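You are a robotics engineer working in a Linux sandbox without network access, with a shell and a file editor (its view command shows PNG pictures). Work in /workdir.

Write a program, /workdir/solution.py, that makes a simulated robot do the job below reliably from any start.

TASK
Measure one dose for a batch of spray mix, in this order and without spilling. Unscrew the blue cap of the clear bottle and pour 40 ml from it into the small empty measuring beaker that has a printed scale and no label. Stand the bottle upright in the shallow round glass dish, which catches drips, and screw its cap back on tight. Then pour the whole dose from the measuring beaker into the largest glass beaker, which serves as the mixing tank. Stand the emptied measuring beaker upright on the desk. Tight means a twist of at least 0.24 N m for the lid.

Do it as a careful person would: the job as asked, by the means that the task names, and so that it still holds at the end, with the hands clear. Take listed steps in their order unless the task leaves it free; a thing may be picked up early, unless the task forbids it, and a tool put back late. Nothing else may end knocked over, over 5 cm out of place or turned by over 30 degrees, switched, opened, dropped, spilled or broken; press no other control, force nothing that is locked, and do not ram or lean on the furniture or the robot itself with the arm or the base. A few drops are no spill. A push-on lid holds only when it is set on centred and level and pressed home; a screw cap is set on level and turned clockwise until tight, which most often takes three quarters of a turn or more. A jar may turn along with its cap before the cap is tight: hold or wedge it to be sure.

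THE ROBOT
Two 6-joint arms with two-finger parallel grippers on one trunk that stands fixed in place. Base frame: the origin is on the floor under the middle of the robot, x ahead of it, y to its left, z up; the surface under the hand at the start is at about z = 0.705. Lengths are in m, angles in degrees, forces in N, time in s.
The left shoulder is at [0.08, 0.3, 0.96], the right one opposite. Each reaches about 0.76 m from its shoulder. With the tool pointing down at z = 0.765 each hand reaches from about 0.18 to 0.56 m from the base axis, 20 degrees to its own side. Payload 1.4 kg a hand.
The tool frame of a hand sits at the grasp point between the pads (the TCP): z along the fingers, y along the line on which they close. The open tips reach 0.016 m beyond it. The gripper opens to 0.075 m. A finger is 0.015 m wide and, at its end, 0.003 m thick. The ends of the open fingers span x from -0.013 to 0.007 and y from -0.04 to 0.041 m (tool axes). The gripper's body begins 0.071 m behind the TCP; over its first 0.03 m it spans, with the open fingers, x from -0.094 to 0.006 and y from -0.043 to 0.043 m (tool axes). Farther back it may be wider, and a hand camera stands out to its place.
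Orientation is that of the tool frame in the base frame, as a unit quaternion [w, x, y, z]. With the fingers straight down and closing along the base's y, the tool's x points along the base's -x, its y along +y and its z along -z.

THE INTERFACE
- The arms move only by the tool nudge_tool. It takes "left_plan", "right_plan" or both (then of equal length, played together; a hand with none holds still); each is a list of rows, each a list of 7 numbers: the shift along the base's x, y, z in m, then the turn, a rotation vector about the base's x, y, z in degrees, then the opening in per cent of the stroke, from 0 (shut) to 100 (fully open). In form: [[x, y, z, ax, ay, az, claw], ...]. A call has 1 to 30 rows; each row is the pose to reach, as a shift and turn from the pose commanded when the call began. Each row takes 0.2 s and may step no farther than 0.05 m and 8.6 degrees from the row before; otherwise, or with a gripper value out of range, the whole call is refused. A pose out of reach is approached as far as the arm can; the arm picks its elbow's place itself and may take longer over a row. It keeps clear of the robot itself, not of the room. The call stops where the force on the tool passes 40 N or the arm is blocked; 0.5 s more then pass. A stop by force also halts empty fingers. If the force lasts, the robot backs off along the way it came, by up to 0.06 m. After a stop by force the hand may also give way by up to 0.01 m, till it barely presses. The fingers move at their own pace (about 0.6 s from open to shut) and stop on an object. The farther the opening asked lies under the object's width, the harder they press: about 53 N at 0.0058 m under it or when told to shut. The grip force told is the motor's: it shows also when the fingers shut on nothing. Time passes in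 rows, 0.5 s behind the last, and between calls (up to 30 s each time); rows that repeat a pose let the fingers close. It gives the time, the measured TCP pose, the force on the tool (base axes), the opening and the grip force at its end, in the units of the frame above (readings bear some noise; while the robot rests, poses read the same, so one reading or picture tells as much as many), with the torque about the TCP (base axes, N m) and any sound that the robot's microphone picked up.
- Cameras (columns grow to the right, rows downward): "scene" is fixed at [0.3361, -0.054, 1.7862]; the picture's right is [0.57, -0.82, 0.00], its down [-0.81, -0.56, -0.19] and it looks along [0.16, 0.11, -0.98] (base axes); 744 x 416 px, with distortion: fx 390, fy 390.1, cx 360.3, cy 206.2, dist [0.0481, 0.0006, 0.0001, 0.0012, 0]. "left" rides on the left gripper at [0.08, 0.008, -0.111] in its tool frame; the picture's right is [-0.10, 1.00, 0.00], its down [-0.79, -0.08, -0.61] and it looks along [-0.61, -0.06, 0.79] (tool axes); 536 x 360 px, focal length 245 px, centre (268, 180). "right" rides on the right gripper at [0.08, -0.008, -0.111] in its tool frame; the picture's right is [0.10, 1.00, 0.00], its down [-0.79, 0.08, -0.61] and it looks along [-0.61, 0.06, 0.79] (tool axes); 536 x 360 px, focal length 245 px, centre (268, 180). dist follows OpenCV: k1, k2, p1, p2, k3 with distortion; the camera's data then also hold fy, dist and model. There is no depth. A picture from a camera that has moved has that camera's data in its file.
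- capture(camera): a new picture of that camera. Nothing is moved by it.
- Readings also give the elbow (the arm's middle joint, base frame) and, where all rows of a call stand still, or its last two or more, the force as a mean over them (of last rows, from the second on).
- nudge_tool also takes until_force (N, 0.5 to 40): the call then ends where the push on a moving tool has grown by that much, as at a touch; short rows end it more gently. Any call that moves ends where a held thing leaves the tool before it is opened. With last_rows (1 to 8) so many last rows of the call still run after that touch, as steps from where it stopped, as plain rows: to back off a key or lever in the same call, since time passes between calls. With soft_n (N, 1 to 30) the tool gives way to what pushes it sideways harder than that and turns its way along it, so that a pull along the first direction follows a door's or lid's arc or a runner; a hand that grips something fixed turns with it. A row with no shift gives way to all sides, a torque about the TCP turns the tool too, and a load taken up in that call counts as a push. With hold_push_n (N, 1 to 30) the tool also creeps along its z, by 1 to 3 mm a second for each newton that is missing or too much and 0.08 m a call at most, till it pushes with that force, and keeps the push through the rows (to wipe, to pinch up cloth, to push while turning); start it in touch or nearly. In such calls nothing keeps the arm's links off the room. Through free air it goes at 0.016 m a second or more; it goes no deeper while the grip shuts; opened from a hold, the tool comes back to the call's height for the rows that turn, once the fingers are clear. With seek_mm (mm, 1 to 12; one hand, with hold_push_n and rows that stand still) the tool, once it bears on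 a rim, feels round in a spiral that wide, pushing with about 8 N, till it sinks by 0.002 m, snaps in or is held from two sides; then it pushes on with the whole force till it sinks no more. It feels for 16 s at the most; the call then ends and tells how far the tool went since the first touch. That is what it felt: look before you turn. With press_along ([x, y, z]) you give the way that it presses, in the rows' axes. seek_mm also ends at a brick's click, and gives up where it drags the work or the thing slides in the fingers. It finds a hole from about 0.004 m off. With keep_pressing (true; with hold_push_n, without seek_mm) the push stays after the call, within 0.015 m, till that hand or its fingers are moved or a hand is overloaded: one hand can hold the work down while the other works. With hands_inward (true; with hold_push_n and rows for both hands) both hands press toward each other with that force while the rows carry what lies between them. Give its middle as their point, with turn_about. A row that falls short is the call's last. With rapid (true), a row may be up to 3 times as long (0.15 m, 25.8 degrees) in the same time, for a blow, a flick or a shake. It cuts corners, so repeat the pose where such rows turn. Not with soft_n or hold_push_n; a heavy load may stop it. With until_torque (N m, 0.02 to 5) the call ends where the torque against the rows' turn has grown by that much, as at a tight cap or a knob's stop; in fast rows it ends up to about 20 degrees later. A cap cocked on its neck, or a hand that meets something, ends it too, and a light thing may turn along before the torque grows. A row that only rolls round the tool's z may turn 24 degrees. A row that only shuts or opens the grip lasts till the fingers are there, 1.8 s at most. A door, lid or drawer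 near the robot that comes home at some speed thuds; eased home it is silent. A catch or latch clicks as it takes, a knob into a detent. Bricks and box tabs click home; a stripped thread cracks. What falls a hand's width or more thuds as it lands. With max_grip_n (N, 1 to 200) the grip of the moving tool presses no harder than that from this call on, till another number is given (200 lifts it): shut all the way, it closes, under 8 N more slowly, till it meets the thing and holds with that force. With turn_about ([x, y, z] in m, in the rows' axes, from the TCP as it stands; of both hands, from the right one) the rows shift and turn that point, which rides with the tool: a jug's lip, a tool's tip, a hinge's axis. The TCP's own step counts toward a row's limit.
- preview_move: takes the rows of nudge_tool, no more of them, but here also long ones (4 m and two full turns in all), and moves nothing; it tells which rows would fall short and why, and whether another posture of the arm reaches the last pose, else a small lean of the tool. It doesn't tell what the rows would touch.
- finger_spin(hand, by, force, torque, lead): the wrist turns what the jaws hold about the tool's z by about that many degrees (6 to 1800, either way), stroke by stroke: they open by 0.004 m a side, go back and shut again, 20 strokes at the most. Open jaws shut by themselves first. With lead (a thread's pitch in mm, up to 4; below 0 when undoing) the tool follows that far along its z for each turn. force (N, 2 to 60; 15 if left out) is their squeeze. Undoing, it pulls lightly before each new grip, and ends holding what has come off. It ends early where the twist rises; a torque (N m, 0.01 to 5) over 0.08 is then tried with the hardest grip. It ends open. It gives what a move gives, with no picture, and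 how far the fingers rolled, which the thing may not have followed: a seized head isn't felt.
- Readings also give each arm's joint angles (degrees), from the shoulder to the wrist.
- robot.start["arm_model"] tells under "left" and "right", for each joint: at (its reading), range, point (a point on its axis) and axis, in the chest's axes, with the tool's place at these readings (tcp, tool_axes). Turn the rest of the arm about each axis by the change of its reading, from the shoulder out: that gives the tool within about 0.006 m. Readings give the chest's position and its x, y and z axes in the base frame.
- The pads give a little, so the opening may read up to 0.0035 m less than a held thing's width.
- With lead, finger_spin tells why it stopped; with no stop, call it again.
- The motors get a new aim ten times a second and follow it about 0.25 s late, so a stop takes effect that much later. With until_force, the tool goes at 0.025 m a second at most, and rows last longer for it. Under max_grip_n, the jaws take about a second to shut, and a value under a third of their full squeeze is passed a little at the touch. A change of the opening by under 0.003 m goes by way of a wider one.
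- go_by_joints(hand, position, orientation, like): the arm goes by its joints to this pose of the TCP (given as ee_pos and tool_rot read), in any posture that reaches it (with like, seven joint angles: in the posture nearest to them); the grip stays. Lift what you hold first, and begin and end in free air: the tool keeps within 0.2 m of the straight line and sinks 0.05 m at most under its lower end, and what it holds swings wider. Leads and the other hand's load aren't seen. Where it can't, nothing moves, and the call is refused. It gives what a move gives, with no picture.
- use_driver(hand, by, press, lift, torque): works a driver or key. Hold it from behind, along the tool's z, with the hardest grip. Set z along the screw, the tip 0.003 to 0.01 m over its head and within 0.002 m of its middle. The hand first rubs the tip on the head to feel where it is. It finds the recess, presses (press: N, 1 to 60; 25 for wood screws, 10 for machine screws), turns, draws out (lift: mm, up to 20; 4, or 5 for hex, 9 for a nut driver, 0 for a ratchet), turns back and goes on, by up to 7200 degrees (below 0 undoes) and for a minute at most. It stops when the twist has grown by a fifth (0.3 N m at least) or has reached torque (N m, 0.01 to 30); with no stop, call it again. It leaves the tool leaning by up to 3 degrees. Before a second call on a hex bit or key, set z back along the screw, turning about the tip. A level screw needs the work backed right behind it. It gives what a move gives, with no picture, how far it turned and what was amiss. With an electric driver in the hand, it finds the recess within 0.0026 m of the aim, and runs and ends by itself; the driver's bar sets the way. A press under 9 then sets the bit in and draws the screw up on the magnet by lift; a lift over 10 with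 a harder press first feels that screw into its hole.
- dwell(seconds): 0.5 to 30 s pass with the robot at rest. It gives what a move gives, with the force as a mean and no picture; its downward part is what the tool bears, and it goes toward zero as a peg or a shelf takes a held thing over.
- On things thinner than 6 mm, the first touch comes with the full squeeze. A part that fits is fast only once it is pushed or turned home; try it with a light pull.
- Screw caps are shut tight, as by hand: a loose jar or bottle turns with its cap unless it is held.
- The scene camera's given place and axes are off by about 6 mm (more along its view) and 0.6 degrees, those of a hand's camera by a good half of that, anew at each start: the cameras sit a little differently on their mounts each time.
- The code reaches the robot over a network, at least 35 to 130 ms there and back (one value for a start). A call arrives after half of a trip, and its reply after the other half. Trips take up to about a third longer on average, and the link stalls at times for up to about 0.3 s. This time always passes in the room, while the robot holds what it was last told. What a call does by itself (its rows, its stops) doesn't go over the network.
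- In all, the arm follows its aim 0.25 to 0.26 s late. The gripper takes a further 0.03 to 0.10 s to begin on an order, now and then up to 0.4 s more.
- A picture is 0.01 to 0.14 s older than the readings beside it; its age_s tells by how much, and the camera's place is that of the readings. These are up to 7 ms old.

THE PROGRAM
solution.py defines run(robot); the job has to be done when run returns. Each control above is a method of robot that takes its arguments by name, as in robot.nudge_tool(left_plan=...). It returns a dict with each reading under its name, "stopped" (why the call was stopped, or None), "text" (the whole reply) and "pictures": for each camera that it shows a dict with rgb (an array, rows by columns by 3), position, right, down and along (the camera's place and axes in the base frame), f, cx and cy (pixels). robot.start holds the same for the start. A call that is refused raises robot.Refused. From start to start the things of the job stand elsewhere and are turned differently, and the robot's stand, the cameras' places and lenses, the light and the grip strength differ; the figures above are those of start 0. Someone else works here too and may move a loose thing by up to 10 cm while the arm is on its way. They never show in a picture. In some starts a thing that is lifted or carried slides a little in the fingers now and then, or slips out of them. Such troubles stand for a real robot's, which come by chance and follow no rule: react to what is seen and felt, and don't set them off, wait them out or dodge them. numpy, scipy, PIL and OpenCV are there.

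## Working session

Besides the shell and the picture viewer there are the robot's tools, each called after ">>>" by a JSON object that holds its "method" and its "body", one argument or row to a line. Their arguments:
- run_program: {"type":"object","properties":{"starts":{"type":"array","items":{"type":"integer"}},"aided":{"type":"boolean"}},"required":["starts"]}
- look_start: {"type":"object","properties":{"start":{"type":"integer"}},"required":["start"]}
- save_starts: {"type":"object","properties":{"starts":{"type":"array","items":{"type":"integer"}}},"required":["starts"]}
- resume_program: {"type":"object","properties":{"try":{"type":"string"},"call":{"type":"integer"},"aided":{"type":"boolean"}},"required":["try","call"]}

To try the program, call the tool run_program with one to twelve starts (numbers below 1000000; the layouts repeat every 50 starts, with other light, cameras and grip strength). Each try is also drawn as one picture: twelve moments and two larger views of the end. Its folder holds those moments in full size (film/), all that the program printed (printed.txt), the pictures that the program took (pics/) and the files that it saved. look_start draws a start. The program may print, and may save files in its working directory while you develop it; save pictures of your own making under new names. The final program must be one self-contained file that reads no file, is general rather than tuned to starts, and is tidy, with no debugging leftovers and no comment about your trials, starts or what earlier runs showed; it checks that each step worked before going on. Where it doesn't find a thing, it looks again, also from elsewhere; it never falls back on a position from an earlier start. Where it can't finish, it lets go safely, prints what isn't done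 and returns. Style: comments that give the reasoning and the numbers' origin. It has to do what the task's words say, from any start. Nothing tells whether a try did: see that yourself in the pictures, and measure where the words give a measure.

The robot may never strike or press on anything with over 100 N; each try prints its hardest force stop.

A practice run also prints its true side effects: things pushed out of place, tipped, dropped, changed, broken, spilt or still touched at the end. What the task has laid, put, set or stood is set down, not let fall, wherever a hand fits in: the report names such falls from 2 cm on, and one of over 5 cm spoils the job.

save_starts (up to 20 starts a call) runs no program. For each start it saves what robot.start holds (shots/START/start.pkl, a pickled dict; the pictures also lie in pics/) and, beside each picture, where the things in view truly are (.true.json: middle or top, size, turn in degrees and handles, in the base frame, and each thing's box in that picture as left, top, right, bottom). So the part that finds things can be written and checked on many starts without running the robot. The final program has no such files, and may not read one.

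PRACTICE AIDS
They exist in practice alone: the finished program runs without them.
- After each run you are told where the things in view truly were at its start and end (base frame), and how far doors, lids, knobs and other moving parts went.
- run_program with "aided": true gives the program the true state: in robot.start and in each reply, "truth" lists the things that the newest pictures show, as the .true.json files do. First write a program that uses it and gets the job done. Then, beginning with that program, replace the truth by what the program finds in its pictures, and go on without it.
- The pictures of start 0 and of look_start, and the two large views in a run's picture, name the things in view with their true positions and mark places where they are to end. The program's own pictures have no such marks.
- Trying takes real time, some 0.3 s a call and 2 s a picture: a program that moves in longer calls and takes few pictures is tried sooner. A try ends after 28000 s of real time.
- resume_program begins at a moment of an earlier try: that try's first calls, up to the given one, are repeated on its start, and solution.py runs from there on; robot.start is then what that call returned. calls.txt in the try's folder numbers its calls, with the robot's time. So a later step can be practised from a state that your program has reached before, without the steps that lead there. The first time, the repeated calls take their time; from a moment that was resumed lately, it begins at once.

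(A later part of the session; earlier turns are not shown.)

```bash
cd /workdir && cat src/p2_vision.py
```

```text
# ------------------------------------------------------------------------------------------------ vision

class View:
    """A picture with its camera."""

    def __init__(self, picture, position=None, axes=None):
        self.rgb = np.asarray(picture["rgb"]).astype(np.float32)
        self.position = np.array(picture["position"], float) if position is None else position
        self.axes = square_up([picture["right"], picture["down"], picture["along"]]) if axes is None else axes
        self.f = float(picture["f"])
        self.K = np.array([[self.f, 0, picture["cx"]], [0, picture.get("fy", self.f), picture["cy"]], [0, 0, 1.0]])
        self.dist = np.array(picture.get("dist", np.zeros(5)), float)

    def pixels(self, points):
        c = (np.asarray(points, float) - self.position) @ self.axes.T
        x, y = (c[..., k] / np.maximum(c[..., 2], 1e-3) for k in (0, 1))
        k1, k2, p1, p2, k3 = self.dist
        r2 = np.minimum(x * x + y * y, 4.0)
        grow = 1 + r2 * (k1 + r2 * (k2 + r2 * k3))
        x, y = x * grow + 2 * p1 * x * y + p2 * (r2 + 2 * x * x), y * grow + p1 * (r2 + 2 * y * y) + 2 * p2 * x * y
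        return np.stack([x * self.K[0, 0] + self.K[0, 2], y * self.K[1, 1] + self.K[1, 2]], -1) - 0.5

    def ray(self, pixel):
        x, y = cv2.undistortPoints(np.array([[pixel]], float) + 0.5, self.K, self.dist)[0, 0]
        return unit(np.array([x, y, 1.0]) @ self.axes)

    def at_height(self, pixel, z):
        ray = self.ray(pixel)
        return self.position + ray * (z - self.position[2]) / min(ray[2], -1e-3)

    def scale(self, point):
        """Pixels per metre at this point."""
        return self.f / max((point - self.position) @ self.axes[2], 0.03)

    def behind(self, centre, axis, radius, half_height):
        """A mask of what a cylinder covers in the picture, with two pixels to spare."""
        corners = self.pixels(np.vstack([circle(centre + z * axis, axis, radius) for z in (-half_height, half_height)]))
        mask = cv2.fillConvexPoly(np.zeros(self.rgb.shape[:2], np.uint8), cv2.convexHull(np.round(corners).astype(np.int32)), 1)
        return cv2.dilate(mask, np.ones((5, 5))) > 0

    def circle(self, centre, axis, radius, count=48):
        """The pixels of a circle and their outward normals."""
        px = self.pixels(circle(centre, axis, radius, count))
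        return px, outward(px)


def outward(loop):
    """The outward normals of a closed loop of pixels."""
    along = np.roll(loop, -1, 0) - np.roll(loop, 1, 0)
    normal = np.c_[along[:, 1], -along[:, 0]] / (np.linalg.norm(along, axis=1, keepdims=True) + 1e-9)
    return normal * np.sign(((loop - loop.mean(0)) * normal).sum())


def square_up(axes):
    u, _, vt = np.linalg.svd(np.array(axes, float))
    return u @ vt


def sample(image, px):
    return map_coordinates(image, [px[..., 1], px[..., 0]], order=1)


def grid(reach, step):
    return np.mgrid[-reach:reach + step / 2:step, -reach:reach + step / 2:step].reshape(2, -1).T


def leaning(angles):
    """The upright direction, turned about x and y."""
    return from_rotvec([angles[0], angles[1], 0]) @ UP


# The hand cameras as given: place and axes in the tool frame, and the lens.
CAMERA_PLACE = {hand: np.array([0.08, -0.008 * side, -0.111]) for hand, side in SIDE.items()}
CAMERA_AXES = {hand: square_up([(0.098 * side, 0.995, 0), (-0.787, 0.078 * side, -0.612), (-0.609, 0.060 * side, 0.791)])
               for hand, side in SIDE.items()}
HAND_FOCAL, HAND_CENTRE = 244.7, np.array([268.0, 180.0])
# The two open finger tips in the right hand's picture: where they lie, and their outlines from there (pixels).
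TIP_PIXELS = np.array([(200.0, 147.0), (334.0, 157.0)])
TIP_OUTLINES = np.array([
    [(-27.3, 26), (-15.7, 14), (-6.3, 3), (-3.8, 0), (-1.8, -3.3), (2.2, -3.3), (3.9, 0), (4.7, 12), (3.4, 26)],
    [(-7.7, 26), (-7.4, 14), (-4.7, 3), (-3.8, 0), (-2.0, -3.3), (1.9, -3.3), (3.9, 0), (9.6, 8), (22.8, 26)]])
TIP_MIDDLE, TIP_SPAN = np.array([0.0052, 0.0, 0.0118]), 0.078


def camera_place(hand, pictures):
    """Where the camera really sits on the tool, from where it sees its own open finger tips.

    Pictures with different backgrounds are summed, as only the dark fingers stay put in them.
    """
    slopes = []
    for picture in pictures:
        grey = np.log(np.asarray(picture["rgb"], np.float32).max(2) + 12)
        slopes.append(np.gradient(cv2.GaussianBlur(grey[:, ::-1] if hand == "left" else grey, (0, 0), 0.8)))
    tips = []
    for corners, tip in zip(TIP_OUTLINES, TIP_PIXELS):
        sides = [(a, b - a, np.ceil(np.linalg.norm(b - a))) for a, b in zip(corners[:-1], corners[1:])]
        points = np.array([a + d * t / n for a, d, n in sides for t in np.arange(0.5, n)])
        normals = np.array([unit(np.array([d[1], -d[0]])) for _, d, n in sides for _ in range(int(n))])
        for reach, step in ((24, 1.0), (1, 0.1)):
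            tries = tip + grid(reach, step)
            at = tries[:, None] + points
            rise = np.array([sample(gx, at) * normals[:, 0] + sample(gy, at) * normals[:, 1] for gy, gx in slopes])
            tip = tries[np.tanh(rise / 0.25).sum((0, 2)).argmax()]
        tips.append(tip + 0.5 - HAND_CENTRE)
    tips = np.array(tips[::-1]) * [-1, 1] if hand == "left" else np.array(tips)
    rays = np.c_[tips / HAND_FOCAL, [1, 1]] @ CAMERA_AXES[hand]
    rays /= np.hypot(rays[:, 0], rays[:, 2])[:, None]
    seen = rays * TIP_SPAN / (rays[1, 1] - rays[0, 1])
    if np.linalg.norm((seen[1] - seen[0])[[0, 2]]) > 0.002:  # not a mirrored pair, so not the fingers
        return CAMERA_PLACE[hand]
    return TIP_MIDDLE - seen.mean(0)


def in_plain_view(hand, p, R, points):
    """Whether the hand's camera shows these points well inside its picture and beside its half-shut fingers."""
    c = ((points - p) @ R - CAMERA_PLACE[hand]) @ CAMERA_AXES[hand].T
    u, v = HAND_FOCAL * c[:, :2].T / np.maximum(c[:, 2], 1e-3)
    beside_fingers = (v < -50) | (np.abs(u) > 55 + 0.85 * (v + 32))
    return bool(np.all((np.abs(u) < 240) & (np.abs(v) < 155) & beside_fingers))


# Clear glass shows only as lines: a beaker's rim is bluer than what lies behind it, the edges of the dish
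# are dark (from close by, the inner one is a faint band), and a wall or a liquid's surface is a step to
# darker. The sizes are those of the glassware as these lines show it: circles as (radius, height, look),
# the wall as (radius, from, to), and the foot's radius.
BLUE_LINE, DARK_LINE, DARK_BAND, STEP = range(4)
OUTLINES = {
    "beaker": dict(circles=[(0.0260, 0.0705, BLUE_LINE)], wall=(0.0250, 0.008, 0.062), foot=0.0232),
    "tank": dict(circles=[(0.0465, 0.1240, BLUE_LINE)], wall=(0.0450, 0.008, 0.115), foot=0.0442),
    "dish": dict(circles=[(0.0355, 0.0020, DARK_BAND), (0.0432, 0.0135, DARK_LINE)]),
    "dish from above": dict(circles=[(0.0355, 0.0020, DARK_LINE)]),
    "bottle": dict(circles=[(0.0330, 0.072, STEP), (0.0312, 0.039, STEP)]),
}


def outline(view, name, foot, axis=UP):
    """Pixels, outward normals and looks of the lines that a glass thing shows to this camera."""
    shape = OUTLINES[name]
    to_camera = view.position - foot
    front = to_camera - (to_camera @ axis) * axis
    span = np.linalg.norm(front)
    front, side = unit(front), np.cross(axis, unit(front))
    parts = []

    def add(angles, radius, heights, look, upright=False):
        out = np.cos(angles)[:, None] * front + np.sin(angles)[:, None] * side
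        points = foot + radius * out + np.multiply.outer(heights + 0 * angles, axis)
        parts.append((points, axis + 0 * out if upright else np.cross(axis, out), out, np.full(len(angles), look)))
    for radius, height, look in shape["circles"]:
        add(np.linspace(0, 2 * np.pi, 56, endpoint=False), radius, height, look)
    if "wall" in shape and span > 1.5 * shape["wall"][0]:
        radius, low, high = shape["wall"]
        count = int(np.clip(40 * span / np.linalg.norm(to_camera), 2, 20))  # the steeper the view, the shorter
        for sign in (-1, 1):
            add(np.full(count, sign * np.arccos(radius / span)), radius, np.linspace(low, high, count), STEP, True)
        add(np.linspace(-1.1, 1.1, 22), shape["foot"], 0.0008, STEP)
    points, tangents, outs, looks = (np.concatenate(part) for part in zip(*parts))
    px = view.pixels(points)
    along = view.pixels(points + 1e-4 * tangents) - px
    normal = np.c_[along[:, 1], -along[:, 0]] / (np.linalg.norm(along, axis=1, keepdims=True) + 1e-12)
    normal *= np.where(((view.pixels(points + 1e-4 * outs) - px) * normal).sum(1) < 0, -1, 1)[:, None]
    return px, normal, looks


def tint(rgb):
    """How blue each pixel is, whatever its brightness."""
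    log = np.log(rgb + 12)
    return log[..., 2] - 0.5 * (log[..., 0] + log[..., 1])


class Lines:
    """Finds glassware by how strongly a picture shows each of its lines, from -1 to 1."""
    PAD = 140

    def __init__(self, view, hidden=False):
        self.shown = np.ones(view.rgb.shape[:2], np.float32) * np.logical_not(hidden)

        def slope(image, dx, dy):
            return cv2.Sobel(image, cv2.CV_32F, dx, dy, ksize=1 if 2 in (dx, dy) else 3) * self.shown

        def bend(image):
            return [slope(image, 2, 0), slope(image, 1, 1) / 4, slope(image, 0, 2)]
        # Logarithms make it independent of the light; each divisor is the contrast of a faint line of its kind.
        red, blue = (cv2.GaussianBlur(np.log(view.rgb[..., k] + 12), (0, 0), 0.9) for k in (0, 2))
        bluish = cv2.GaussianBlur(tint(view.rgb), (0, 0), 1.1)
        self.fields = {BLUE_LINE: bend(-bluish / 0.008), DARK_LINE: bend(blue / 0.06),
                       DARK_BAND: bend(cv2.GaussianBlur(blue, (0, 0), 1.3) / 0.01),
                       STEP: [slope(red, 1, 0) / 0.16, slope(red, 0, 1) / 0.16]}
        self.view, self.maps = view, {}

    @staticmethod
    def response(look, field, nx, ny):
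        """Contrast across the expected line counts, contrast along it speaks for something else."""
        if look == STEP:
            across, along = field[0] * nx + field[1] * ny, field[0] * ny - field[1] * nx
        else:
            across = field[0] * nx * nx + 2 * field[1] * nx * ny + field[2] * ny * ny
            along = field[0] + field[2] - across
        return across / (1 + np.abs(across) + np.abs(along) * (2 if look in (BLUE_LINE, STEP) else 4))

    def score(self, name, foot, axis=UP):
        px, normal, looks = outline(self.view, name, foot, axis)
        total = 0.0
        for look in np.unique(looks):
            field = [sample(image, px[looks == look]) for image in self.fields[look]]
            total += self.response(look, field, *normal[looks == look].T).sum()
        return total / max(sample(self.shown, px).sum(), 0.6 * len(px))  # a part may be out of sight, but not most

    def best_shift(self, name, foot, reach):
        """The best score as the outline is shifted by up to reach pixels, and the foot and axis that go with it."""
        view = self.view
        px, normal, looks = outline(view, name, foot)
        height, width = view.rgb.shape[:2]
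        total = np.zeros((2 * reach + 1,) * 2, np.float32)
        ways = np.round(np.arctan2(normal[:, 1], normal[:, 0]) * 8 / np.pi).astype(int) % np.where(looks == STEP, 16, 8)
        for (u, v), way, look in zip(np.round(px).astype(int).tolist(), ways.tolist(), looks.tolist()):
            if -reach < u < width + reach and -reach < v < height + reach:
                if (way, look) not in self.maps:
                    nx, ny = toward(22.5 * way)[:2].astype(np.float32)
                    self.maps[way, look] = np.pad(self.response(look, self.fields[look], nx, ny), self.PAD)
                u, v = u + self.PAD - reach, v + self.PAD - reach
                total += self.maps[way, look][v:v + 2 * reach + 1, u:u + 2 * reach + 1]
        v, u = np.unravel_index(total.argmax(), total.shape)
        # A shift in the picture is a turn about the camera, which leans the thing as well.
        rim = foot + UP * OUTLINES[name]["circles"][0][1]
        about = swing(rim - view.position, view.ray(view.pixels(rim) + [u - reach, v - reach]))
        return total[v, u] / len(px), view.position + about @ (foot - view.position), about @ UP

    def search(self, name, places, reach):
        """Scores, feet and axes within reach pixels of the places, the best first."""
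        return sorted((self.best_shift(name, foot, reach) for foot in places), key=lambda fit: -fit[0])

    def refine(self, name, foot, axis):
        """Score, foot and axis of the best fit nearby. The dish is too low to show its axis."""
        height = OUTLINES[name]["circles"][0][1]
        rim, lean = foot + height * axis, np.degrees([-axis[1], axis[0]])
        sight = rim - self.view.position
        across = unit(np.cross(sight, [0.3, 0.2, 0.93]))
        # Each unknown moves the outline by about a pixel.
        basis = np.array([across, np.cross(unit(sight), across), sight / 0.05]) / self.view.scale(rim)

        def pose(v):
            axis = leaning(lean + 2 * v[3:] if len(v) > 3 else lean)
            return rim + v[:3] @ basis - height * axis, axis
        v = np.zeros(3 if name == "dish" else 5)
        for step in (1.5, 0.6):
            options = dict(initial_simplex=np.vstack([v, v + step * np.eye(len(v))]), xatol=0.05, fatol=5e-4)
            v = minimize(lambda w: 0.0012 * (w[3:] ** 2).sum() - self.score(name, *pose(w)), v,
                         method="Nelder-Mead", options=options).x
        return (self.score(name, *pose(v)), *pose(v))

    def find(self, name, near, radius):
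        """The best fit within the radius, for a hand's camera: it may look 10 degrees (45 pixels) off its reading."""
        places = [near + [x, y, 0] for x, y in grid(radius + 0.015, 0.015) if np.hypot(x, y) < radius + 0.02]
        fits = []
        for _, foot, axis in self.search(name, places, 45):
            if len(fits) < 8 and all(np.linalg.norm(foot - other) > 0.003 or angle_between(axis, lean) > 3 for other, lean in fits):
                fits.append((foot, axis))
        return max((self.refine(name, *fit) for fit in fits), key=lambda fit: fit[0])

    def from_above(self, name, places):
        """The feet of all that looks like the thing to the scene camera within 25 mm of the places, the likeliest first."""
        look, least = ("dish from above", 0.42) if name == "dish" else (name, 0.22)
        height, view = OUTLINES[look]["circles"][0][1], self.view
        fits = self.search(look, places, int(np.ceil(0.025 * view.scale(np.array([0.45, 0.0, DESK])))))
        return [view.at_height(view.pixels(foot + height * axis), DESK + height) - height * UP
                for score, foot, axis in fits if score > least]

    def bottle_axis(self, neck):
        """The direction from the bottle's foot to its neck, which shows how far the camera's reading leans."""
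        def value(angles):
            return self.score("bottle", neck - RING_HEIGHT * leaning(angles), leaning(angles)) - 0.0003 * (angles @ angles)
        angles = np.zeros(2)
        for reach, step in ((7, 1.0), (0.75, 0.25)):
            angles = max(angles + grid(reach, step), key=value)
        return leaning(angles)


def front_edge(view):
    """Where the desk's pale top gives way to the brown floor and the dark robot, in the scene camera's picture."""
    xs = np.arange(0.15, 0.45, 0.005)
    strip = np.stack(np.broadcast_arrays(xs[:, None], np.linspace(-0.25, 0.15, 41), DESK), -1)
    pale = np.median(sample(view.rgb[..., 2], view.pixels(strip)), axis=1)
    return xs[1 + np.argmax(pale[2:] - pale[:-2])]


# The bottle's neck bears a thin blue ring, by which it is aimed at. Heights are from the bottle's foot.
RING_RADIUS, RING_OUTSIDE, RING_HEIGHT = 0.0152, 0.0168, 0.1165
MOUTH_RADIUS, MOUTH_HEIGHT = 0.013, 0.133
CAP_RADIUS = 0.017
CAP_TIGHT, CAP_LOOSE = 0.0115, 0.0155  # the cap's middle over the ring, screwed home and just resting
CAP_ALONE = [(0.016, 0.008), (CAP_RADIUS, 0.007), (CAP_RADIUS, -0.008)]  # radius and height from its middle
CAP_WITH_RING = CAP_ALONE + [(0.0165, -0.0125)]


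def blueness(rgb):
    return (rgb[..., 2] - np.maximum(rgb[..., 0], rgb[..., 1])) / (rgb[..., 2] + 25.0)


def blue_excess(rgb):
    return rgb[..., 2] - 0.5 * (rgb[..., 0] + rgb[..., 1])


def falling_edge(steps, share):
    """Where along the steps each row of shares first falls from 1 to 0."""
    return steps[0] + (steps[1] - steps[0]) * (np.minimum.accumulate(share, 1).sum(1) - 0.5)


def outside_hull(corners, points):
    """How far each point lies outside the convex hull of the corners."""
    hull = corners[cv2.convexHull(corners.astype(np.float32), returnPoints=False)[:, 0]]
    edge = np.roll(hull, -1, 0) - hull
    normal = np.c_[edge[:, 1], -edge[:, 0]] / (np.linalg.norm(edge, axis=1, keepdims=True) + 1e-9)
    normal *= -np.sign(((hull.mean(0) - hull) * normal).sum())
    return (points @ normal.T - (hull * normal).sum(1)).max(1)


def blue_blobs(view, z):
    """The places of round blue patches that have the cap's size if they lie at this height, the likeliest first."""
    mask = cv2.morphologyEx((blueness(view.rgb) > 0.25).astype(np.uint8), cv2.MORPH_OPEN, np.ones((5, 5)))
    _, _, stats, middles = cv2.connectedComponentsWithStats(mask)
    blobs = []
    for (_, _, width, height, area), middle in zip(stats[1:], middles[1:]):
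        place = view.at_height(middle, z)
        size = np.sqrt(area / np.pi) / view.scale(place) / CAP_RADIUS
        if 0.65 < size < 1.6 and area > 0.45 * max(width, height) ** 2:
            blobs.append((abs(np.log(size)), place))
    return [place for _, place in sorted(blobs, key=lambda blob: blob[0])]


def cap_edge(view, blob, margin):
    """Points on the convex outline of a blue patch and of blue within margin pixels of it, to a part of a pixel."""
    close = cv2.distanceTransform((~blob).astype(np.uint8), cv2.DIST_L2, 3) < margin
    mask = ((blueness(view.rgb) > 0.25) & close).astype(np.uint8)
    contours = cv2.findContours(mask, cv2.RETR_EXTERNAL, cv2.CHAIN_APPROX_NONE)[0]
    edge = np.vstack([contour[:, 0] for contour in contours if len(contour) > 15]).astype(float)
    edge = edge[outside_hull(edge, edge) > -1.2]
    normal = np.array([outside_hull(edge, edge + d) - outside_hull(edge, edge - d) for d in 3 * np.eye(2)]).T
    normal /= np.linalg.norm(normal, axis=1, keepdims=True) + 1e-9
    steps = np.arange(-2.0, 3.6, 0.25)
    profile = sample(blue_excess(view.rgb), edge[:, None] + steps[:, None] * normal[:, None])
    inner, outer = profile[:, :5].max(1), profile[:, -3:].mean(1)
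    share = np.clip((profile - outer[:, None]) / np.maximum(inner - outer, 1)[:, None], 0, 1)
    offset = steps[0] + 0.25 * (np.maximum.accumulate(share[:, ::-1], 1).sum(1) - 0.5)
    inside = np.all((edge > 4) & (edge < np.array(mask.shape[::-1]) - 5), axis=1)
    return (edge + offset[:, None] * normal)[inside & (inner - outer > 15)]


def fit_cap(view, near, radius, shape, axis=UP):
    """The middle of the cap if it shows within the radius, from its outline; its size gives its range."""
    mask = cv2.morphologyEx((blueness(view.rgb) > 0.25).astype(np.uint8), cv2.MORPH_OPEN, np.ones((5, 5)))
    _, labels, stats, middles = cv2.connectedComponentsWithStats(mask)
    fits = []
    for label in np.flatnonzero(stats[1:, 4] > 150) + 1:
        size = np.sqrt(stats[label, 4] / np.pi)
        ray = view.ray(middles[label])
        middle = view.position + ray * view.f * CAP_RADIUS / size / (ray @ view.axes[2])
        if apart(middle, near) > radius + 0.05 or abs(middle[2] - near[2]) > 0.06:
            continue
        edge = cap_edge(view, labels == label, 0.45 * size if shape is CAP_WITH_RING else 2)
        if len(edge) < 30:
            continue

        def miss(centre):
            return outside_hull(view.pixels(np.vstack([circle(centre + z * axis, axis, r) for r, z in shape])), edge)
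        for slack in (3.0, 0.7):
            middle = least_squares(miss, middle, loss="cauchy", f_scale=slack, x_scale=0.001).x
        error = np.median(np.abs(miss(middle)))
        if error < 0.03 * size and apart(middle, near) < radius and abs(middle[2] - near[2]) < 0.03:
            fits.append((error / size, middle))
    return min(fits, key=lambda fit: fit[0])[1] if fits else None


def cap_from_side(view, near, radius):
    """The middle of the cap if it shows within the radius, by its sides and lower edge: its top mirrors the room."""
    disc = cv2.getStructuringElement(cv2.MORPH_ELLIPSE, (int(0.5 * CAP_RADIUS * view.scale(near)) | 1,) * 2)
    mask = cv2.morphologyEx((blueness(view.rgb) > 0.25).astype(np.uint8), cv2.MORPH_OPEN, disc)  # drops thin rings
    _, _, stats, middles = cv2.connectedComponentsWithStats(mask)
    excess, fits = blue_excess(view.rgb), []
    for width, pixel in zip(stats[1:, 2], middles[1:]):
        ray = view.ray(pixel)
        start = view.position + ray * view.f * 2 * CAP_RADIUS / width / (ray @ view.axes[2])
        if np.linalg.norm(start - near) > radius + 0.03:
            continue
        front, edge = unit(flat(-ray)), np.arccos(CAP_RADIUS / apart(start, view.position))
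        angles = edge * np.r_[-np.ones(12), np.linspace(-0.8, 0.8, 16), np.ones(12)]
        heights = np.r_[np.linspace(0.004, -0.006, 12), np.full(16, -0.008), np.linspace(-0.006, 0.004, 12)]
        spokes = np.outer(np.cos(angles), front) + np.outer(np.sin(angles), np.cross(UP, front))
        body, outs = CAP_RADIUS * spokes + np.outer(heights, UP), np.where(heights[:, None] < -0.007, -UP, spokes)

        def shown(v, swell=0.0):
            return view.pixels(v[:3] + (body + swell * outs) @ turn(front, v[3]).T)
        pose = np.r_[start, 0.0]
        for reach in (8, 6, 4, 3.5, 3.5):
            px, steps = shown(pose), np.linspace(-reach, reach, 29)
            normal = np.array([unit(v) for v in shown(pose, 0.001) - px])
            profile = sample(excess, px[:, None] + steps[:, None] * normal[:, None])
            inner, outer = np.median(profile[:, :7], axis=1), profile[:, 7:].min(1)
            share = np.clip(2 * (profile - outer[:, None]) / np.maximum(inner - outer, 1)[:, None] - 0.5, 0, 1)
            share[:, :4] = 1
            offset, seen = falling_edge(steps, share), (inner - outer > 15) & (outer < 0.6 * inner)

            def miss(v):
                return np.r_[(((shown(v) - px) * normal).sum(1) - offset) * seen, (v[:3] - start) / 0.02, v[3] / 12]
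            fit = least_squares(miss, pose, loss="cauchy", f_scale=0.2 * reach, x_scale=[0.001, 0.001, 0.001, 1])
            pose = fit.x
        share = np.mean(seen & (np.abs(fit.fun[:-4]) < 1.0))
        if share > 0.6 and np.linalg.norm(pose[:3] - near) < radius:
            fits.append((share, pose[:3]))
    return max(fits, key=lambda fit: fit[0])[1] if fits else None


def fit_ring(view, near, radius, axis=UP, cap=None):
    """The middle of the neck's ring if it shows within the radius. From beside the cap only its near side counts."""
    excess = blue_excess(view.rgb)
    blue = np.clip(excess, 0, None) * (blueness(view.rgb) > 0.08)
    scale = view.scale(near)
    width = max(3.5, 0.0032 * scale)
    spokes = circle(np.zeros(3), axis, 1.0)
    shown = spokes @ unit(flat(view.position - near)) > (-2 if cap is None else -0.3)
    if cap is not None:
        blue[view.behind(cap, UP, CAP_RADIUS, 0.008)] = 0
    # A thin line, unlike the cap or the label, is bluer than what lies on both sides of it.
    px, normal = (part[shown] for part in view.circle(near, axis, RING_RADIUS))
    smooth = cv2.GaussianBlur(blue, (0, 0), 0.25 * width)
    shifts = grid(int(radius * scale), max(1, int(0.35 * width)))
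    line = [sample(smooth, shifts[:, None] + px + k * width * normal) for k in (-1, 0, 1)]
    shift = shifts[np.tanh((line[1] - np.maximum(line[0], line[2])).clip(0) / 15).sum(1).argmax()]
    pose = np.r_[view.position + view.ray(view.pixels(near) + shift) * np.linalg.norm(near - view.position), 0.0, 0.0]
    across = unit(np.cross(axis, near - view.position))

    def outer_edge(v):
        """Its tilt is left free, so that only its width tells its range."""
        tilt = from_rotvec(v[3] * across + v[4] * np.cross(across, axis))
        low, high = (view.pixels(v[:3] + (RING_OUTSIDE * spokes + z * axis) @ tilt.T) for z in (-0.0008, 0.0008))
        out = outward(low + high)
        return (low + high) / 2 + out * np.abs(((high - low) / 2 * out).sum(1))[:, None], out
    steps = np.linspace(-1.1 * width, 0.9 * width, 25)
    for _ in range(6):
        px, normal = outer_edge(pose)
        profile, masked = (sample(image, px[:, None] + steps[:, None] * normal[:, None]) for image in (excess, blue))
        top = masked.argmax(1)
        outer = profile[:, -3:].mean(1)
        contrast = profile[np.arange(len(px)), top] - outer
        seen = shown & (masked.max(1) > 14) & (masked[:, -1] < 0.5 * masked.max(1)) & (contrast > 14)
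        if seen.sum() < 12:
            return None
        share = np.clip((profile - outer[:, None]) / np.maximum(contrast, 1)[:, None], 0, 1)
        share[np.arange(len(steps)) < top[:, None]] = 1
        target = px + normal * falling_edge(steps, share)[:, None]

        def miss(v):
            return np.r_[((outer_edge(v)[0] - target) * normal).sum(1)[seen], (v[:3] - pose[:3]) / 0.01, v[3:] / 12]
        fit = least_squares(miss, pose, loss="cauchy", f_scale=0.115 * width, x_scale=[0.001, 0.001, 0.001, 1, 1])
        pose = fit.x
    share = np.sum(np.abs(fit.fun[:-5]) < 0.25 * width) / shown.sum()
    fit_ring.axis = from_rotvec(pose[3] * across + pose[4] * np.cross(across, axis)) @ axis
    return pose[:3] if share > 0.45 and np.linalg.norm(pose[:3] - near) < radius + 0.01 else None


def snap(image, px, normal, ridge):
    """Moves points along their normals onto the nearest ridge or rise of the image; gives them with weights."""
    steps = np.arange(-2.0, 2.1, 0.25)

    def at(offset):
        return sample(image, px[:, None] + (steps + offset)[:, None] * normal[:, None])
    strength = at(0) - 0.5 * (at(2.5) + at(-2.5)) if ridge else at(1) - at(-1)
    peak = strength.max(1)
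    weight = np.clip(strength - 0.6 * peak[:, None], 1e-9, None)
    found = (strength[:, 0] < peak) & (strength[:, -1] < peak)
    trust = np.clip(peak / max(np.percentile(peak, 70), 1e-6), 0, 1) * found
    return px + normal * (weight @ steps / weight.sum(1))[:, None], normal, trust


class Gauge:
    """Reads the measuring beaker in one picture, by how deep the liquid's surface lies under the rim."""
    RIM_RADIUS, RIM_HEIGHT = OUTLINES["beaker"]["circles"][0][:2]
    SURFACE_RADIUS = 0.0234
    EMPTY_DEPTH, ML_PER_M = 0.0708, 1760.0  # the beaker's inside: its depth, and its bore of 47.3 mm

    def __init__(self, view, rim, axis):
        self.view = view
        self.pose = np.r_[rim, np.degrees([-axis[1], axis[0]])]
        bluish = cv2.GaussianBlur(tint(view.rgb), (0, 0), 0.7)
        for _ in range(3):
            self.rim_edge = snap(bluish, *self.rim_circle(self.pose), ridge=True)
            self.pose = self.fit(self.pose)
        self.rim, self.axis = self.pose[:3], leaning(self.pose[3:])
        # The liquid is faintly green: it takes more of the red than glass or a shadow does.
        self.red = cv2.GaussianBlur(np.log((view.rgb[..., 0] + 12) / (view.rgb[..., 1] + 12)), (0, 0), 0.7)

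    def rim_circle(self, pose):
        return self.view.circle(pose[:3], leaning(pose[3:5]), self.RIM_RADIUS, 72)

    def surface_circle(self, pose):
        axis = leaning(pose[3:5])
        return self.view.circle(pose[:3] - pose[5] * axis, axis, pose[6], 72)

    def fit(self, start, surface_edge=None):
        """The rim's middle, the two angles of the axis and, given the surface's edge, its depth and radius."""
        def miss(pose):
            pairs = [(self.rim_circle(pose)[0], self.rim_edge)]
            if surface_edge is not None:
                pairs.append((self.surface_circle(pose)[0], surface_edge))
            across = [((px - target) * normal).sum(1) * trust for px, (target, normal, trust) in pairs]
            return np.concatenate(across + [(pose[:3] - start[:3]) / 0.005, 0.3 * (pose[3:5] - start[3:5])])
        units = [0.001, 0.001, 0.001, 1, 1, 0.001, 0.001]
        return least_squares(miss, start, loss="soft_l1", f_scale=0.25, x_scale=units[:len(start)]).x

    def volume(self):
        """In ml; None where no calm surface shows, whose edge would be a clear step nearly all the way round."""
        poses = [np.r_[self.pose, depth, self.SURFACE_RADIUS] for depth in np.arange(0.015, 0.07, 0.0004)]
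        px, normal = (np.array(part) for part in zip(*map(self.surface_circle, poses)))
        steps = np.tanh((sample(self.red, px + 1.8 * normal) - sample(self.red, px - 1.5 * normal)) / 0.03).mean(1)
        self.clearness = steps.max()
        if steps.max() < 0.45:
            return None
        pose = poses[steps.argmax()]
        for _ in range(3):
            pose = self.fit(pose, snap(self.red, *self.surface_circle(pose), ridge=False))
        self.fitted = pose
        # The last ripples make the surface seem wider, and higher by as much.
        return (self.EMPTY_DEPTH - pose[5] - (pose[6] - self.SURFACE_RADIUS)) * self.ML_PER_M
```

```bash
cd /workdir && cat src/p3_motion.py src/p3b_dose.py
```

```text
# ------------------------------------------------------------------------------------------------ motion

class Trouble(Exception):
    """A step did not work; it may be tried again."""


def blend(a, b, share):
    return a[0] + share * (b[0] - a[0]), from_rotvec(share * rotvec(b[1] @ a[1].T)) @ a[1]


def strides(a, b, step, angle):
    """How many steps of this length or angle lie between two poses."""
    return max(np.linalg.norm(b[0] - a[0]) / step, np.linalg.norm(rotvec(b[1] @ a[1].T)) / angle, 1e-6)


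def paced(path, step, angle):
    """One pose for each row along a path; the first and last rows are short, so that nothing sloshes or swings."""
    marks = np.cumsum([0] + [strides(a, b, step, angle) for a, b in zip(path, path[1:])])
    lengths = np.ones(int(np.ceil(marks[-1])) + (marks[-1] > 2))
    lengths[[0, -1]] = 0.5
    poses = []
    for mark in np.cumsum(lengths) * marks[-1] / lengths.sum():
        k = min(np.searchsorted(marks, mark), len(path) - 1)
        poses.append(blend(path[k - 1], path[k], (mark - marks[k - 1]) / (marks[k] - marks[k - 1])))
    return poses


def raised(pose, height):
    return pose[0] + height * UP, pose[1]


# Each thing as a stack of cylinders (radius, height of the top), and its width where it is gripped.
STACKS = {"bottle": [(0.033, 0.085), (0.025, 0.105), (0.018, 0.137)], "beaker": [(0.028, 0.072)],
          "tank": [(0.048, 0.125)], "dish": [(0.044, 0.014)], "cap": [(0.017, 0.016)]}
WIDTHS = {"bottle": 0.066, "beaker": 0.055, "cap": 0.034}
NOTHING = np.array([[9.0, 9.0, 9.0, 0.0]])  # a ball out of everyone's way


class Held:
    """A thing in the fingers: the middle of its foot and its axis, in the tool frame."""

    def __init__(self, name, pose, foot):
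        self.name, self.heading, self.upright = name, azimuth_of(pose[1][:, 2]), pose[1]
        self.foot, self.axis = (foot - pose[0]) @ pose[1], UP @ pose[1]
        balls, low = [], 0.0
        for radius, top in STACKS[name]:
            for height in np.linspace(low + 0.008, top - 0.008, int((top - low) / 0.025) + 1):
                balls += [(*point, 0.008) for point in circle(self.foot + height * self.axis, self.axis, radius - 0.007, 8)]
            low = top
        self.balls = np.array(balls)

    def standing(self, foot, heading):
        """The tool pose in which it is upright with its foot there."""
        R = turn(UP, heading - self.heading) @ swing(self.upright @ self.axis, UP) @ self.upright
        return foot - R @ self.foot, R

    def pouring(self, lip, heading, azimuth, tilt, height, radius):
        """The tool pose in which it is tipped toward the azimuth, with the lowest point of its mouth at the lip."""
        p, R = self.standing(-height * UP - radius * toward(azimuth), heading)
        tip = turn(toward(azimuth + 90), tilt)
        return lip + tip @ p, tip @ R


class Arm:
    """One arm. Its soft joints trail their command, so each move is given from where the hand is read to be."""

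    def __init__(self, robot, hand, readings):
        self.robot, self.hand, self.readings = robot, hand, readings
        self.camera = CAMERA_PLACE[hand]
        self.plumb = np.eye(3)  # from the tool's frame as read to the true one, as far as a picture has shown it
        self.claw = 100.0
        self.held = None
        self.aim = self.pose

    @property
    def pose(self):
        w, x, y, z = self.readings[self.hand + "_tool_rot"]
        return np.array(self.readings[self.hand + "_ee_pos"]), Rotation.from_quat([x, y, z, w]).as_matrix() @ self.plumb

    @property
    def heading(self):
        return azimuth_of(self.pose[1][:, 2])

    @property
    def opening(self):
        return self.readings[self.hand + "_opening"]

    def held_point(self, height=0.0):
        """Where the point of the held thing's axis at this height over its foot is."""
        p, R = self.pose
        return p + R @ (self.held.foot + height * self.held.axis)

    def view(self, picture):
        p, R = self.pose
        return View(picture, p + R @ self.camera, CAMERA_AXES[self.hand] @ R.T)

    def look(self):
        return self.view(self.robot.capture(camera=self.hand)["pictures"][self.hand])

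    def set_plumb(self, axis, point):
        """Takes an axis that was seen for truly upright; gives where a point seen with it then lies."""
        p, R = self.pose
        fix = swing(axis, UP)
        change = R.T @ fix @ R
        self.plumb, self.aim = self.plumb @ change, (self.aim[0], self.aim[1] @ change)
        return p + fix @ (point - p)

    def rows(self, poses, start):
        return [[*map(float, p - start[0]), *map(float, rotvec(R @ start[1].T)), float(self.claw)] for p, R in poses]

    def book(self, reply, start, end):
        """Notes a call's outcome; tells whether it was stopped."""
        self.readings.update(reply)
        cut_short = reply["stopped"] or "out of reach" in reply["text"]
        self.aim = self.pose if cut_short else (self.aim[0] + end[0] - start[0], end[1] @ start[1].T @ self.aim[1])
        if self.held and self.opening < WIDTHS[self.held.name] - 0.008:
            name, self.lost_at, self.held = self.held.name, self.held_point(), None
            raise Slipped(self, name)
        return bool(reply["stopped"])

    def play(self, poses, start=None, may_stop=False, **options):
        """One row for each pose, reckoned from where the hand is or from start; tells whether they were stopped."""
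        start = start or self.pose
        for first in range(0, len(poses), 30):
            part = poses[first:first + 30]
            reply = self.robot.nudge_tool(**{self.hand + "_plan": self.rows(part, start)}, **options)
            stopped = self.book(reply, start, part[-1])
            if "hold_push_n" in options:
                self.aim = self.pose
            if stopped and not may_stop:
                raise Trouble(f"the {self.hand} arm was stopped: {reply['stopped']}")
            if stopped:
                return True
            start = part[-1]
        return False

    def follow(self, path, step=0.04, angle=8.0, **options):
        return self.play(paced([self.pose] + path, step, angle), **options)

    def shift(self, by, step=0.015):
        p, R = self.pose
        self.follow([(p + by, R)], step)

    def settle(self, pose, within=0.002, tries=3, step=0.02):
        """Goes to a pose, and makes up for what the joints then lack."""
        for _ in range(tries):
            if strides(self.pose, pose, within, 500 * within) < 1:
                break
            self.follow([pose], step, 6.0)

    def wait(self, seconds):
        """The call itself adds half a second."""
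        self.play([self.pose] * max(1, round((seconds - 0.5) / 0.2)))

    def relax(self, sag):
        """Commands the pose that the hand is in, so that it neither presses nor springs when it lets go."""
        p, R = self.pose
        self.follow([(p + np.clip(p - self.aim[0], -0.02, 0.02) + sag * UP, R @ self.aim[1].T @ R)], 0.02)

    def open(self, claw=100.0):
        self.held, self.claw = None, claw
        self.play([self.pose])

    def shut_on(self, name, foot, **options):
        """The pads give, so the opening may read up to 0.0035 less than the thing's width."""
        self.claw = 0.0
        self.play([self.pose], **options)
        if not -0.006 < self.opening - WIDTHS[name] < 0.004:
            width = self.opening
            self.open()
            raise Trouble(f"the {self.hand} hand shut to {width:.3f} m, not on the {name}")
        p, R = self.pose
        self.held = Held(name, (p, R), foot - R[:, 1] * ((foot - p) @ R[:, 1]))  # the fingers centre it

    def lift(self, height):
        """The joints take up their friction and the load before the hand rises, so it needs a second go."""
        self.settle(raised(self.pose, height), 0.006, 2, 0.015)

    def lower_to_touch(self, expected):
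        """Lowers the hand to about the expected height, and on until it stays behind its command."""
        p, R = self.pose
        self.settle((np.r_[p[:2], expected + 0.010], R), 0.003, 2, 0.012)
        behind = 0.0
        for _ in range(9):
            z = self.pose[0][2]
            self.play([(np.r_[p[:2], z - 0.006], R)])
            moved = z - self.pose[0][2]
            behind = behind + 0.006 - moved if moved < 0.003 else 0.0
            if behind > (0.009 if z < expected + 0.008 else 0.02):
                return
        raise Trouble(f"the {self.held.name} met nothing to stand on")


class Slipped(Trouble):
    def __init__(self, arm, name):
        super().__init__(f"the {name} slipped out of the {arm.hand} hand")
        self.arm, self.name = arm, name


class Desk:
    """What stands where, and how much room a pose of an arm has among it."""
    # Other lab things stand behind those of the job, none of the nearer ones higher than a small beaker.
    CLUTTER_TOP = DESK + 0.075
    # A tall cabinet stands right of the work, 0.3 m beyond the things and at least this far from the robot.
    WALL_Y = -0.62

    def __init__(self, arms):
        self.arms = arms
        self.feet = {}
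        self.front, self.back, self.wall = 0.25, 0.55, self.WALL_Y

    def stack(self, name):
        return np.array([(*self.feet[name][:2], radius, DESK + top) for radius, top in STACKS[name]])

    def posts(self, ignore=()):
        ignore = [*ignore, *(arm.held.name for arm in self.arms.values() if arm.held)]
        return np.vstack([(9.0, 9.0, 0.0, 0.0)] + [self.stack(name) for name in self.feet if name not in ignore])

    @staticmethod
    def balls(arm, pose, opening=None):
        """The arm's balls, or None out of reach, and the way that it has to spare; a joint's degree counts as 4 mm."""
        q = joints_for(arm.hand, *pose)
        if q is None:
            return None, -0.1
        balls = arm_balls(arm.hand, q, *pose, arm.opening if opening is None else opening)
        # A nearly straight arm magnifies its backlash, so what it could still stretch counts too.
        stretch = UPPER_ARM + FOREARM - abs(UPPER_ARM + FOREARM * np.exp(1j * np.radians(q[2] - FOREARM_BEND)))
        return balls, min(0.55 * stretch + 0.003, 0.004 * np.min([q - JOINT_LOW, JOINT_HIGH - q]))

    def other_arm(self, arm, poses=None):
        other = self.arms["left" if arm.hand == "right" else "right"]
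        parts = [self.balls(other, pose)[0] for pose in poses or [other.pose]]
        parts += [placed(other.held.balls, *pose) for pose in poses or [other.pose] if other.held]
        return np.vstack([part for part in parts if part is not None] + [NOTHING])

    def room(self, arm, poses, posts, other, opening=None, held=None, load_posts=None):
        """The least gap at any of the poses."""
        return min(self.gaps(arm, poses, posts, other, opening, held, load_posts))

    def gaps(self, arm, poses, posts, other, opening=None, held=None, load_posts=None):
        held = held or arm.held
        for pose in poses:
            balls, spare = self.balls(arm, pose, opening)
            if spare < 0:
                yield -0.1
                return
            x, y, z, r = balls.T
            gaps = [spare, gap_to_posts(balls, posts), gap_to_balls(balls, other),
                    (z - r).min() - DESK + 0.012,  # the desk's height is known better than any place on it
                    (y - r).min() - self.wall,
                    (np.maximum(self.back - x, z - self.CLUTTER_TOP) - r).min() + 0.01,
                    (np.max([x - 0.11, np.abs(y) - 0.42, z - 0.96], axis=0) - r).min()]  # the trunk and shoulders
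            if held:
                load = placed(held.balls, *pose)
                gaps += [gap_to_posts(load, posts if load_posts is None else load_posts), gap_to_balls(load, other)]
            yield min(gaps)

    def route(self, arm, goal):
        """The roomiest of the direct way and of detours over and around things. A vessel is kept upright."""
        start, posts, other = arm.pose, self.posts(), self.other_arm(arm)
        keep_upright = arm.held is not None and arm.held.name != "cap"

        def leg(a, b):
            shares = np.linspace(0, 1, int(strides(a, b, 0.025, 12.0)) + 2)[1:]
            ends = [joints_for(arm.hand, *pose) for pose in (a, b)]
            if keep_upright or ends[0] is None or ends[1] is None:
                return [blend(a, b, share) for share in shares]
            return [pose_for(arm.hand, ends[0] + share * (ends[1] - ends[0])) for share in shares]

        def path(stops):
            return [pose for a, b in zip([start] + stops, stops + [goal]) for pose in leg(a, b)]
        tight = [(end[0], 0.03 - max(self.room(arm, [end], posts, other), -0.01)) for end in (start, goal)]

        def room(stops):
            # Next to an end that is itself close to something, no more room can be asked for than it has.
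            poses = path(stops)
            return min(gap + max(0.0, *(lack - 0.4 * np.linalg.norm(pose[0] - end) for end, lack in tight))
                       for pose, gap in zip(poses, self.gaps(arm, poses, posts, other)))
        middle, options = blend(start, goal, 0.5), [(0.0, [])]
        for up in (0.04, 0.08, 0.13, 0.18):
            top = max(start[0][2], goal[0][2]) + up - 0.04
            options += [(0.002 + 0.02 * up, [raised(middle, up)]),
                        (0.003 + 0.02 * up, [raised(end, top - end[0][2]) for end in (start, goal)])]
        for azimuth, by, up in itertools.product(range(0, 360, 60), (0.07, 0.14), (0.0, 0.08)):
            options.append((0.003 + 0.03 * (by + up), [(middle[0] + by * toward(azimuth) + up * UP, middle[1])]))
        stops = roomiest(options, room, least=0.008)
        if stops is None:
            raise Trouble(f"the {arm.hand} hand has no clear way")
        return path(stops)

    def travel(self, arm, goal):
        """An open vessel goes at half the pace."""
        careful = arm.held is not None and arm.held.name != "cap"
        arm.follow(self.route(arm, goal), 0.025 if careful else 0.045, 8.0)


# -------------------------------------------------------------------------------------------------- dose

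DOSE = 40.0


def bottle_tipped(held, rim, heading, azimuth, tilt):
    """The lip comes in and down as the bottle tips, to 18 mm over the middle of the rim."""
    foot_clear = DESK + 0.04 + MOUTH_HEIGHT * np.cos(np.radians(tilt)) + 0.02 * np.sin(np.radians(tilt))
    z = max(rim[2] + 0.018 + 0.001 * max(0.0, 76 - tilt), foot_clear)
    lip = np.r_[rim[:2], z] - (0.002 + 0.07 * max(0.0, 1 - tilt / 72)) * toward(azimuth)
    return held.pouring(lip, heading, azimuth, tilt, MOUTH_HEIGHT, MOUTH_RADIUS)


def head(portion):
    """How many ml must stand over the lip for a portion to run out in two seconds; as at a weir, flow grows with them."""
    return 3.2 * portion ** 0.74


class Pour:
    """The bottle over the measuring beaker, watched by the left hand's camera, which stays where it is."""
    ML_PER_DEGREE = 8.0  # what comes to stand over the lip while the bottle lies about level
    DRY_TILT = 76.0  # the bottle is half full, so it gives nothing until it is nearly level

    def __init__(self, left, right, heading, azimuth, rim, seen_rim, seen_axis):
        self.left, self.right, self.heading, self.azimuth = left, right, heading, azimuth
        self.rim = rim  # where the right arm has it
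        self.seen = seen_rim, seen_axis  # where the left camera has it
        self.offset = None  # of the bottle's ring, from the right arm's readings to the left camera
        self.tilt = 0.0

    def pose(self, tilt):
        return bottle_tipped(self.right.held, self.rim, self.heading, self.azimuth, tilt)

    def tip_to(self, tilt, seconds=0.0):
        """The turn is reckoned from the last command, and the mouth's place is put right only while nothing flows,
        so that a tilt asked for twice is the same twice."""
        right, start = self.right, self.pose(self.tilt)
        lack = start[0] + start[1] @ (right.held.foot + MOUTH_HEIGHT * right.held.axis) - right.held_point(MOUTH_HEIGHT)
        if tilt <= max(self.tilt, self.DRY_TILT) and np.linalg.norm(lack) > 0.002:
            start = start[0] - lack, start[1]
        path = [self.pose(t) for t in np.linspace(self.tilt, tilt, int(abs(tilt - self.tilt) / 8) + 2)[1:]]
        poses, self.tilt = paced([start] + path, 0.02, 6.0), tilt
        right.play(poses + poses[-1:] * max(0, round((seconds - 0.5) / 0.2) - len(poses)), start)

    def watch(self):
        """The camera sees ring and rim together, which tells where the rim is for the right arm."""
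        view, right = self.left.look(), self.right
        rim, axis = self.seen
        score, foot, axis = Lines(view).refine("beaker", rim - Gauge.RIM_HEIGHT * axis, axis)
        if score < 0.25:
            raise Trouble("the measuring beaker is no longer where it was")
        gauge = Gauge(view, foot + Gauge.RIM_HEIGHT * axis, axis)
        self.seen = gauge.rim, gauge.axis
        ring = right.held_point(RING_HEIGHT)
        near = ring + (gauge.rim - self.rim if self.offset is None else self.offset)
        seen = fit_ring(view, near, 0.035, right.pose[1] @ right.held.axis)
        if seen is not None:
            rim = ring + swing(gauge.axis, UP) @ (gauge.rim - seen)
            self.rim = rim if self.offset is None else (rim + self.rim) / 2
            self.offset = seen - ring
        return gauge, seen is not None

    def aim(self):
        self.tip_to(35)
        self.right.settle(self.pose(35), 0.004, 2)
        for tilt in (58, 66, self.DRY_TILT - 6):
            self.tip_to(tilt, 1.0)
            gauge, aimed = self.watch()
        if not aimed:
            raise Trouble("the left hand's camera does not find the bottle's neck over the beaker")
        return gauge

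    def meter(self):
        """Pours in portions, as only a calm surface can be read; each portion tells how far to tip for the next."""
        volume, portion, tilt = self.aim().volume() or 0.0, 0.0, self.DRY_TILT
        while volume < DOSE - 1.0:
            wanted = min(14.0, 0.7 * (DOSE - volume) + 0.3)
            tilt += np.clip((portion + head(wanted) - head(portion)) / self.ML_PER_DEGREE, -1.5, 2.0)
            if tilt > 108:
                raise Trouble("the bottle gives no more")
            self.tip_to(tilt, 2.0)
            self.tip_to(tilt - 7, 3.0)
            reading = self.watch()[0].volume()
            if reading is None and volume > 0:
                self.tip_to(tilt - 7, 2.0)
                reading = self.watch()[0].volume()
                if reading is None:
                    raise Trouble("the liquid's surface does not show")
            volume, portion = reading or 0.0, max(0.0, (reading or 0.0) - volume)
        return volume
```

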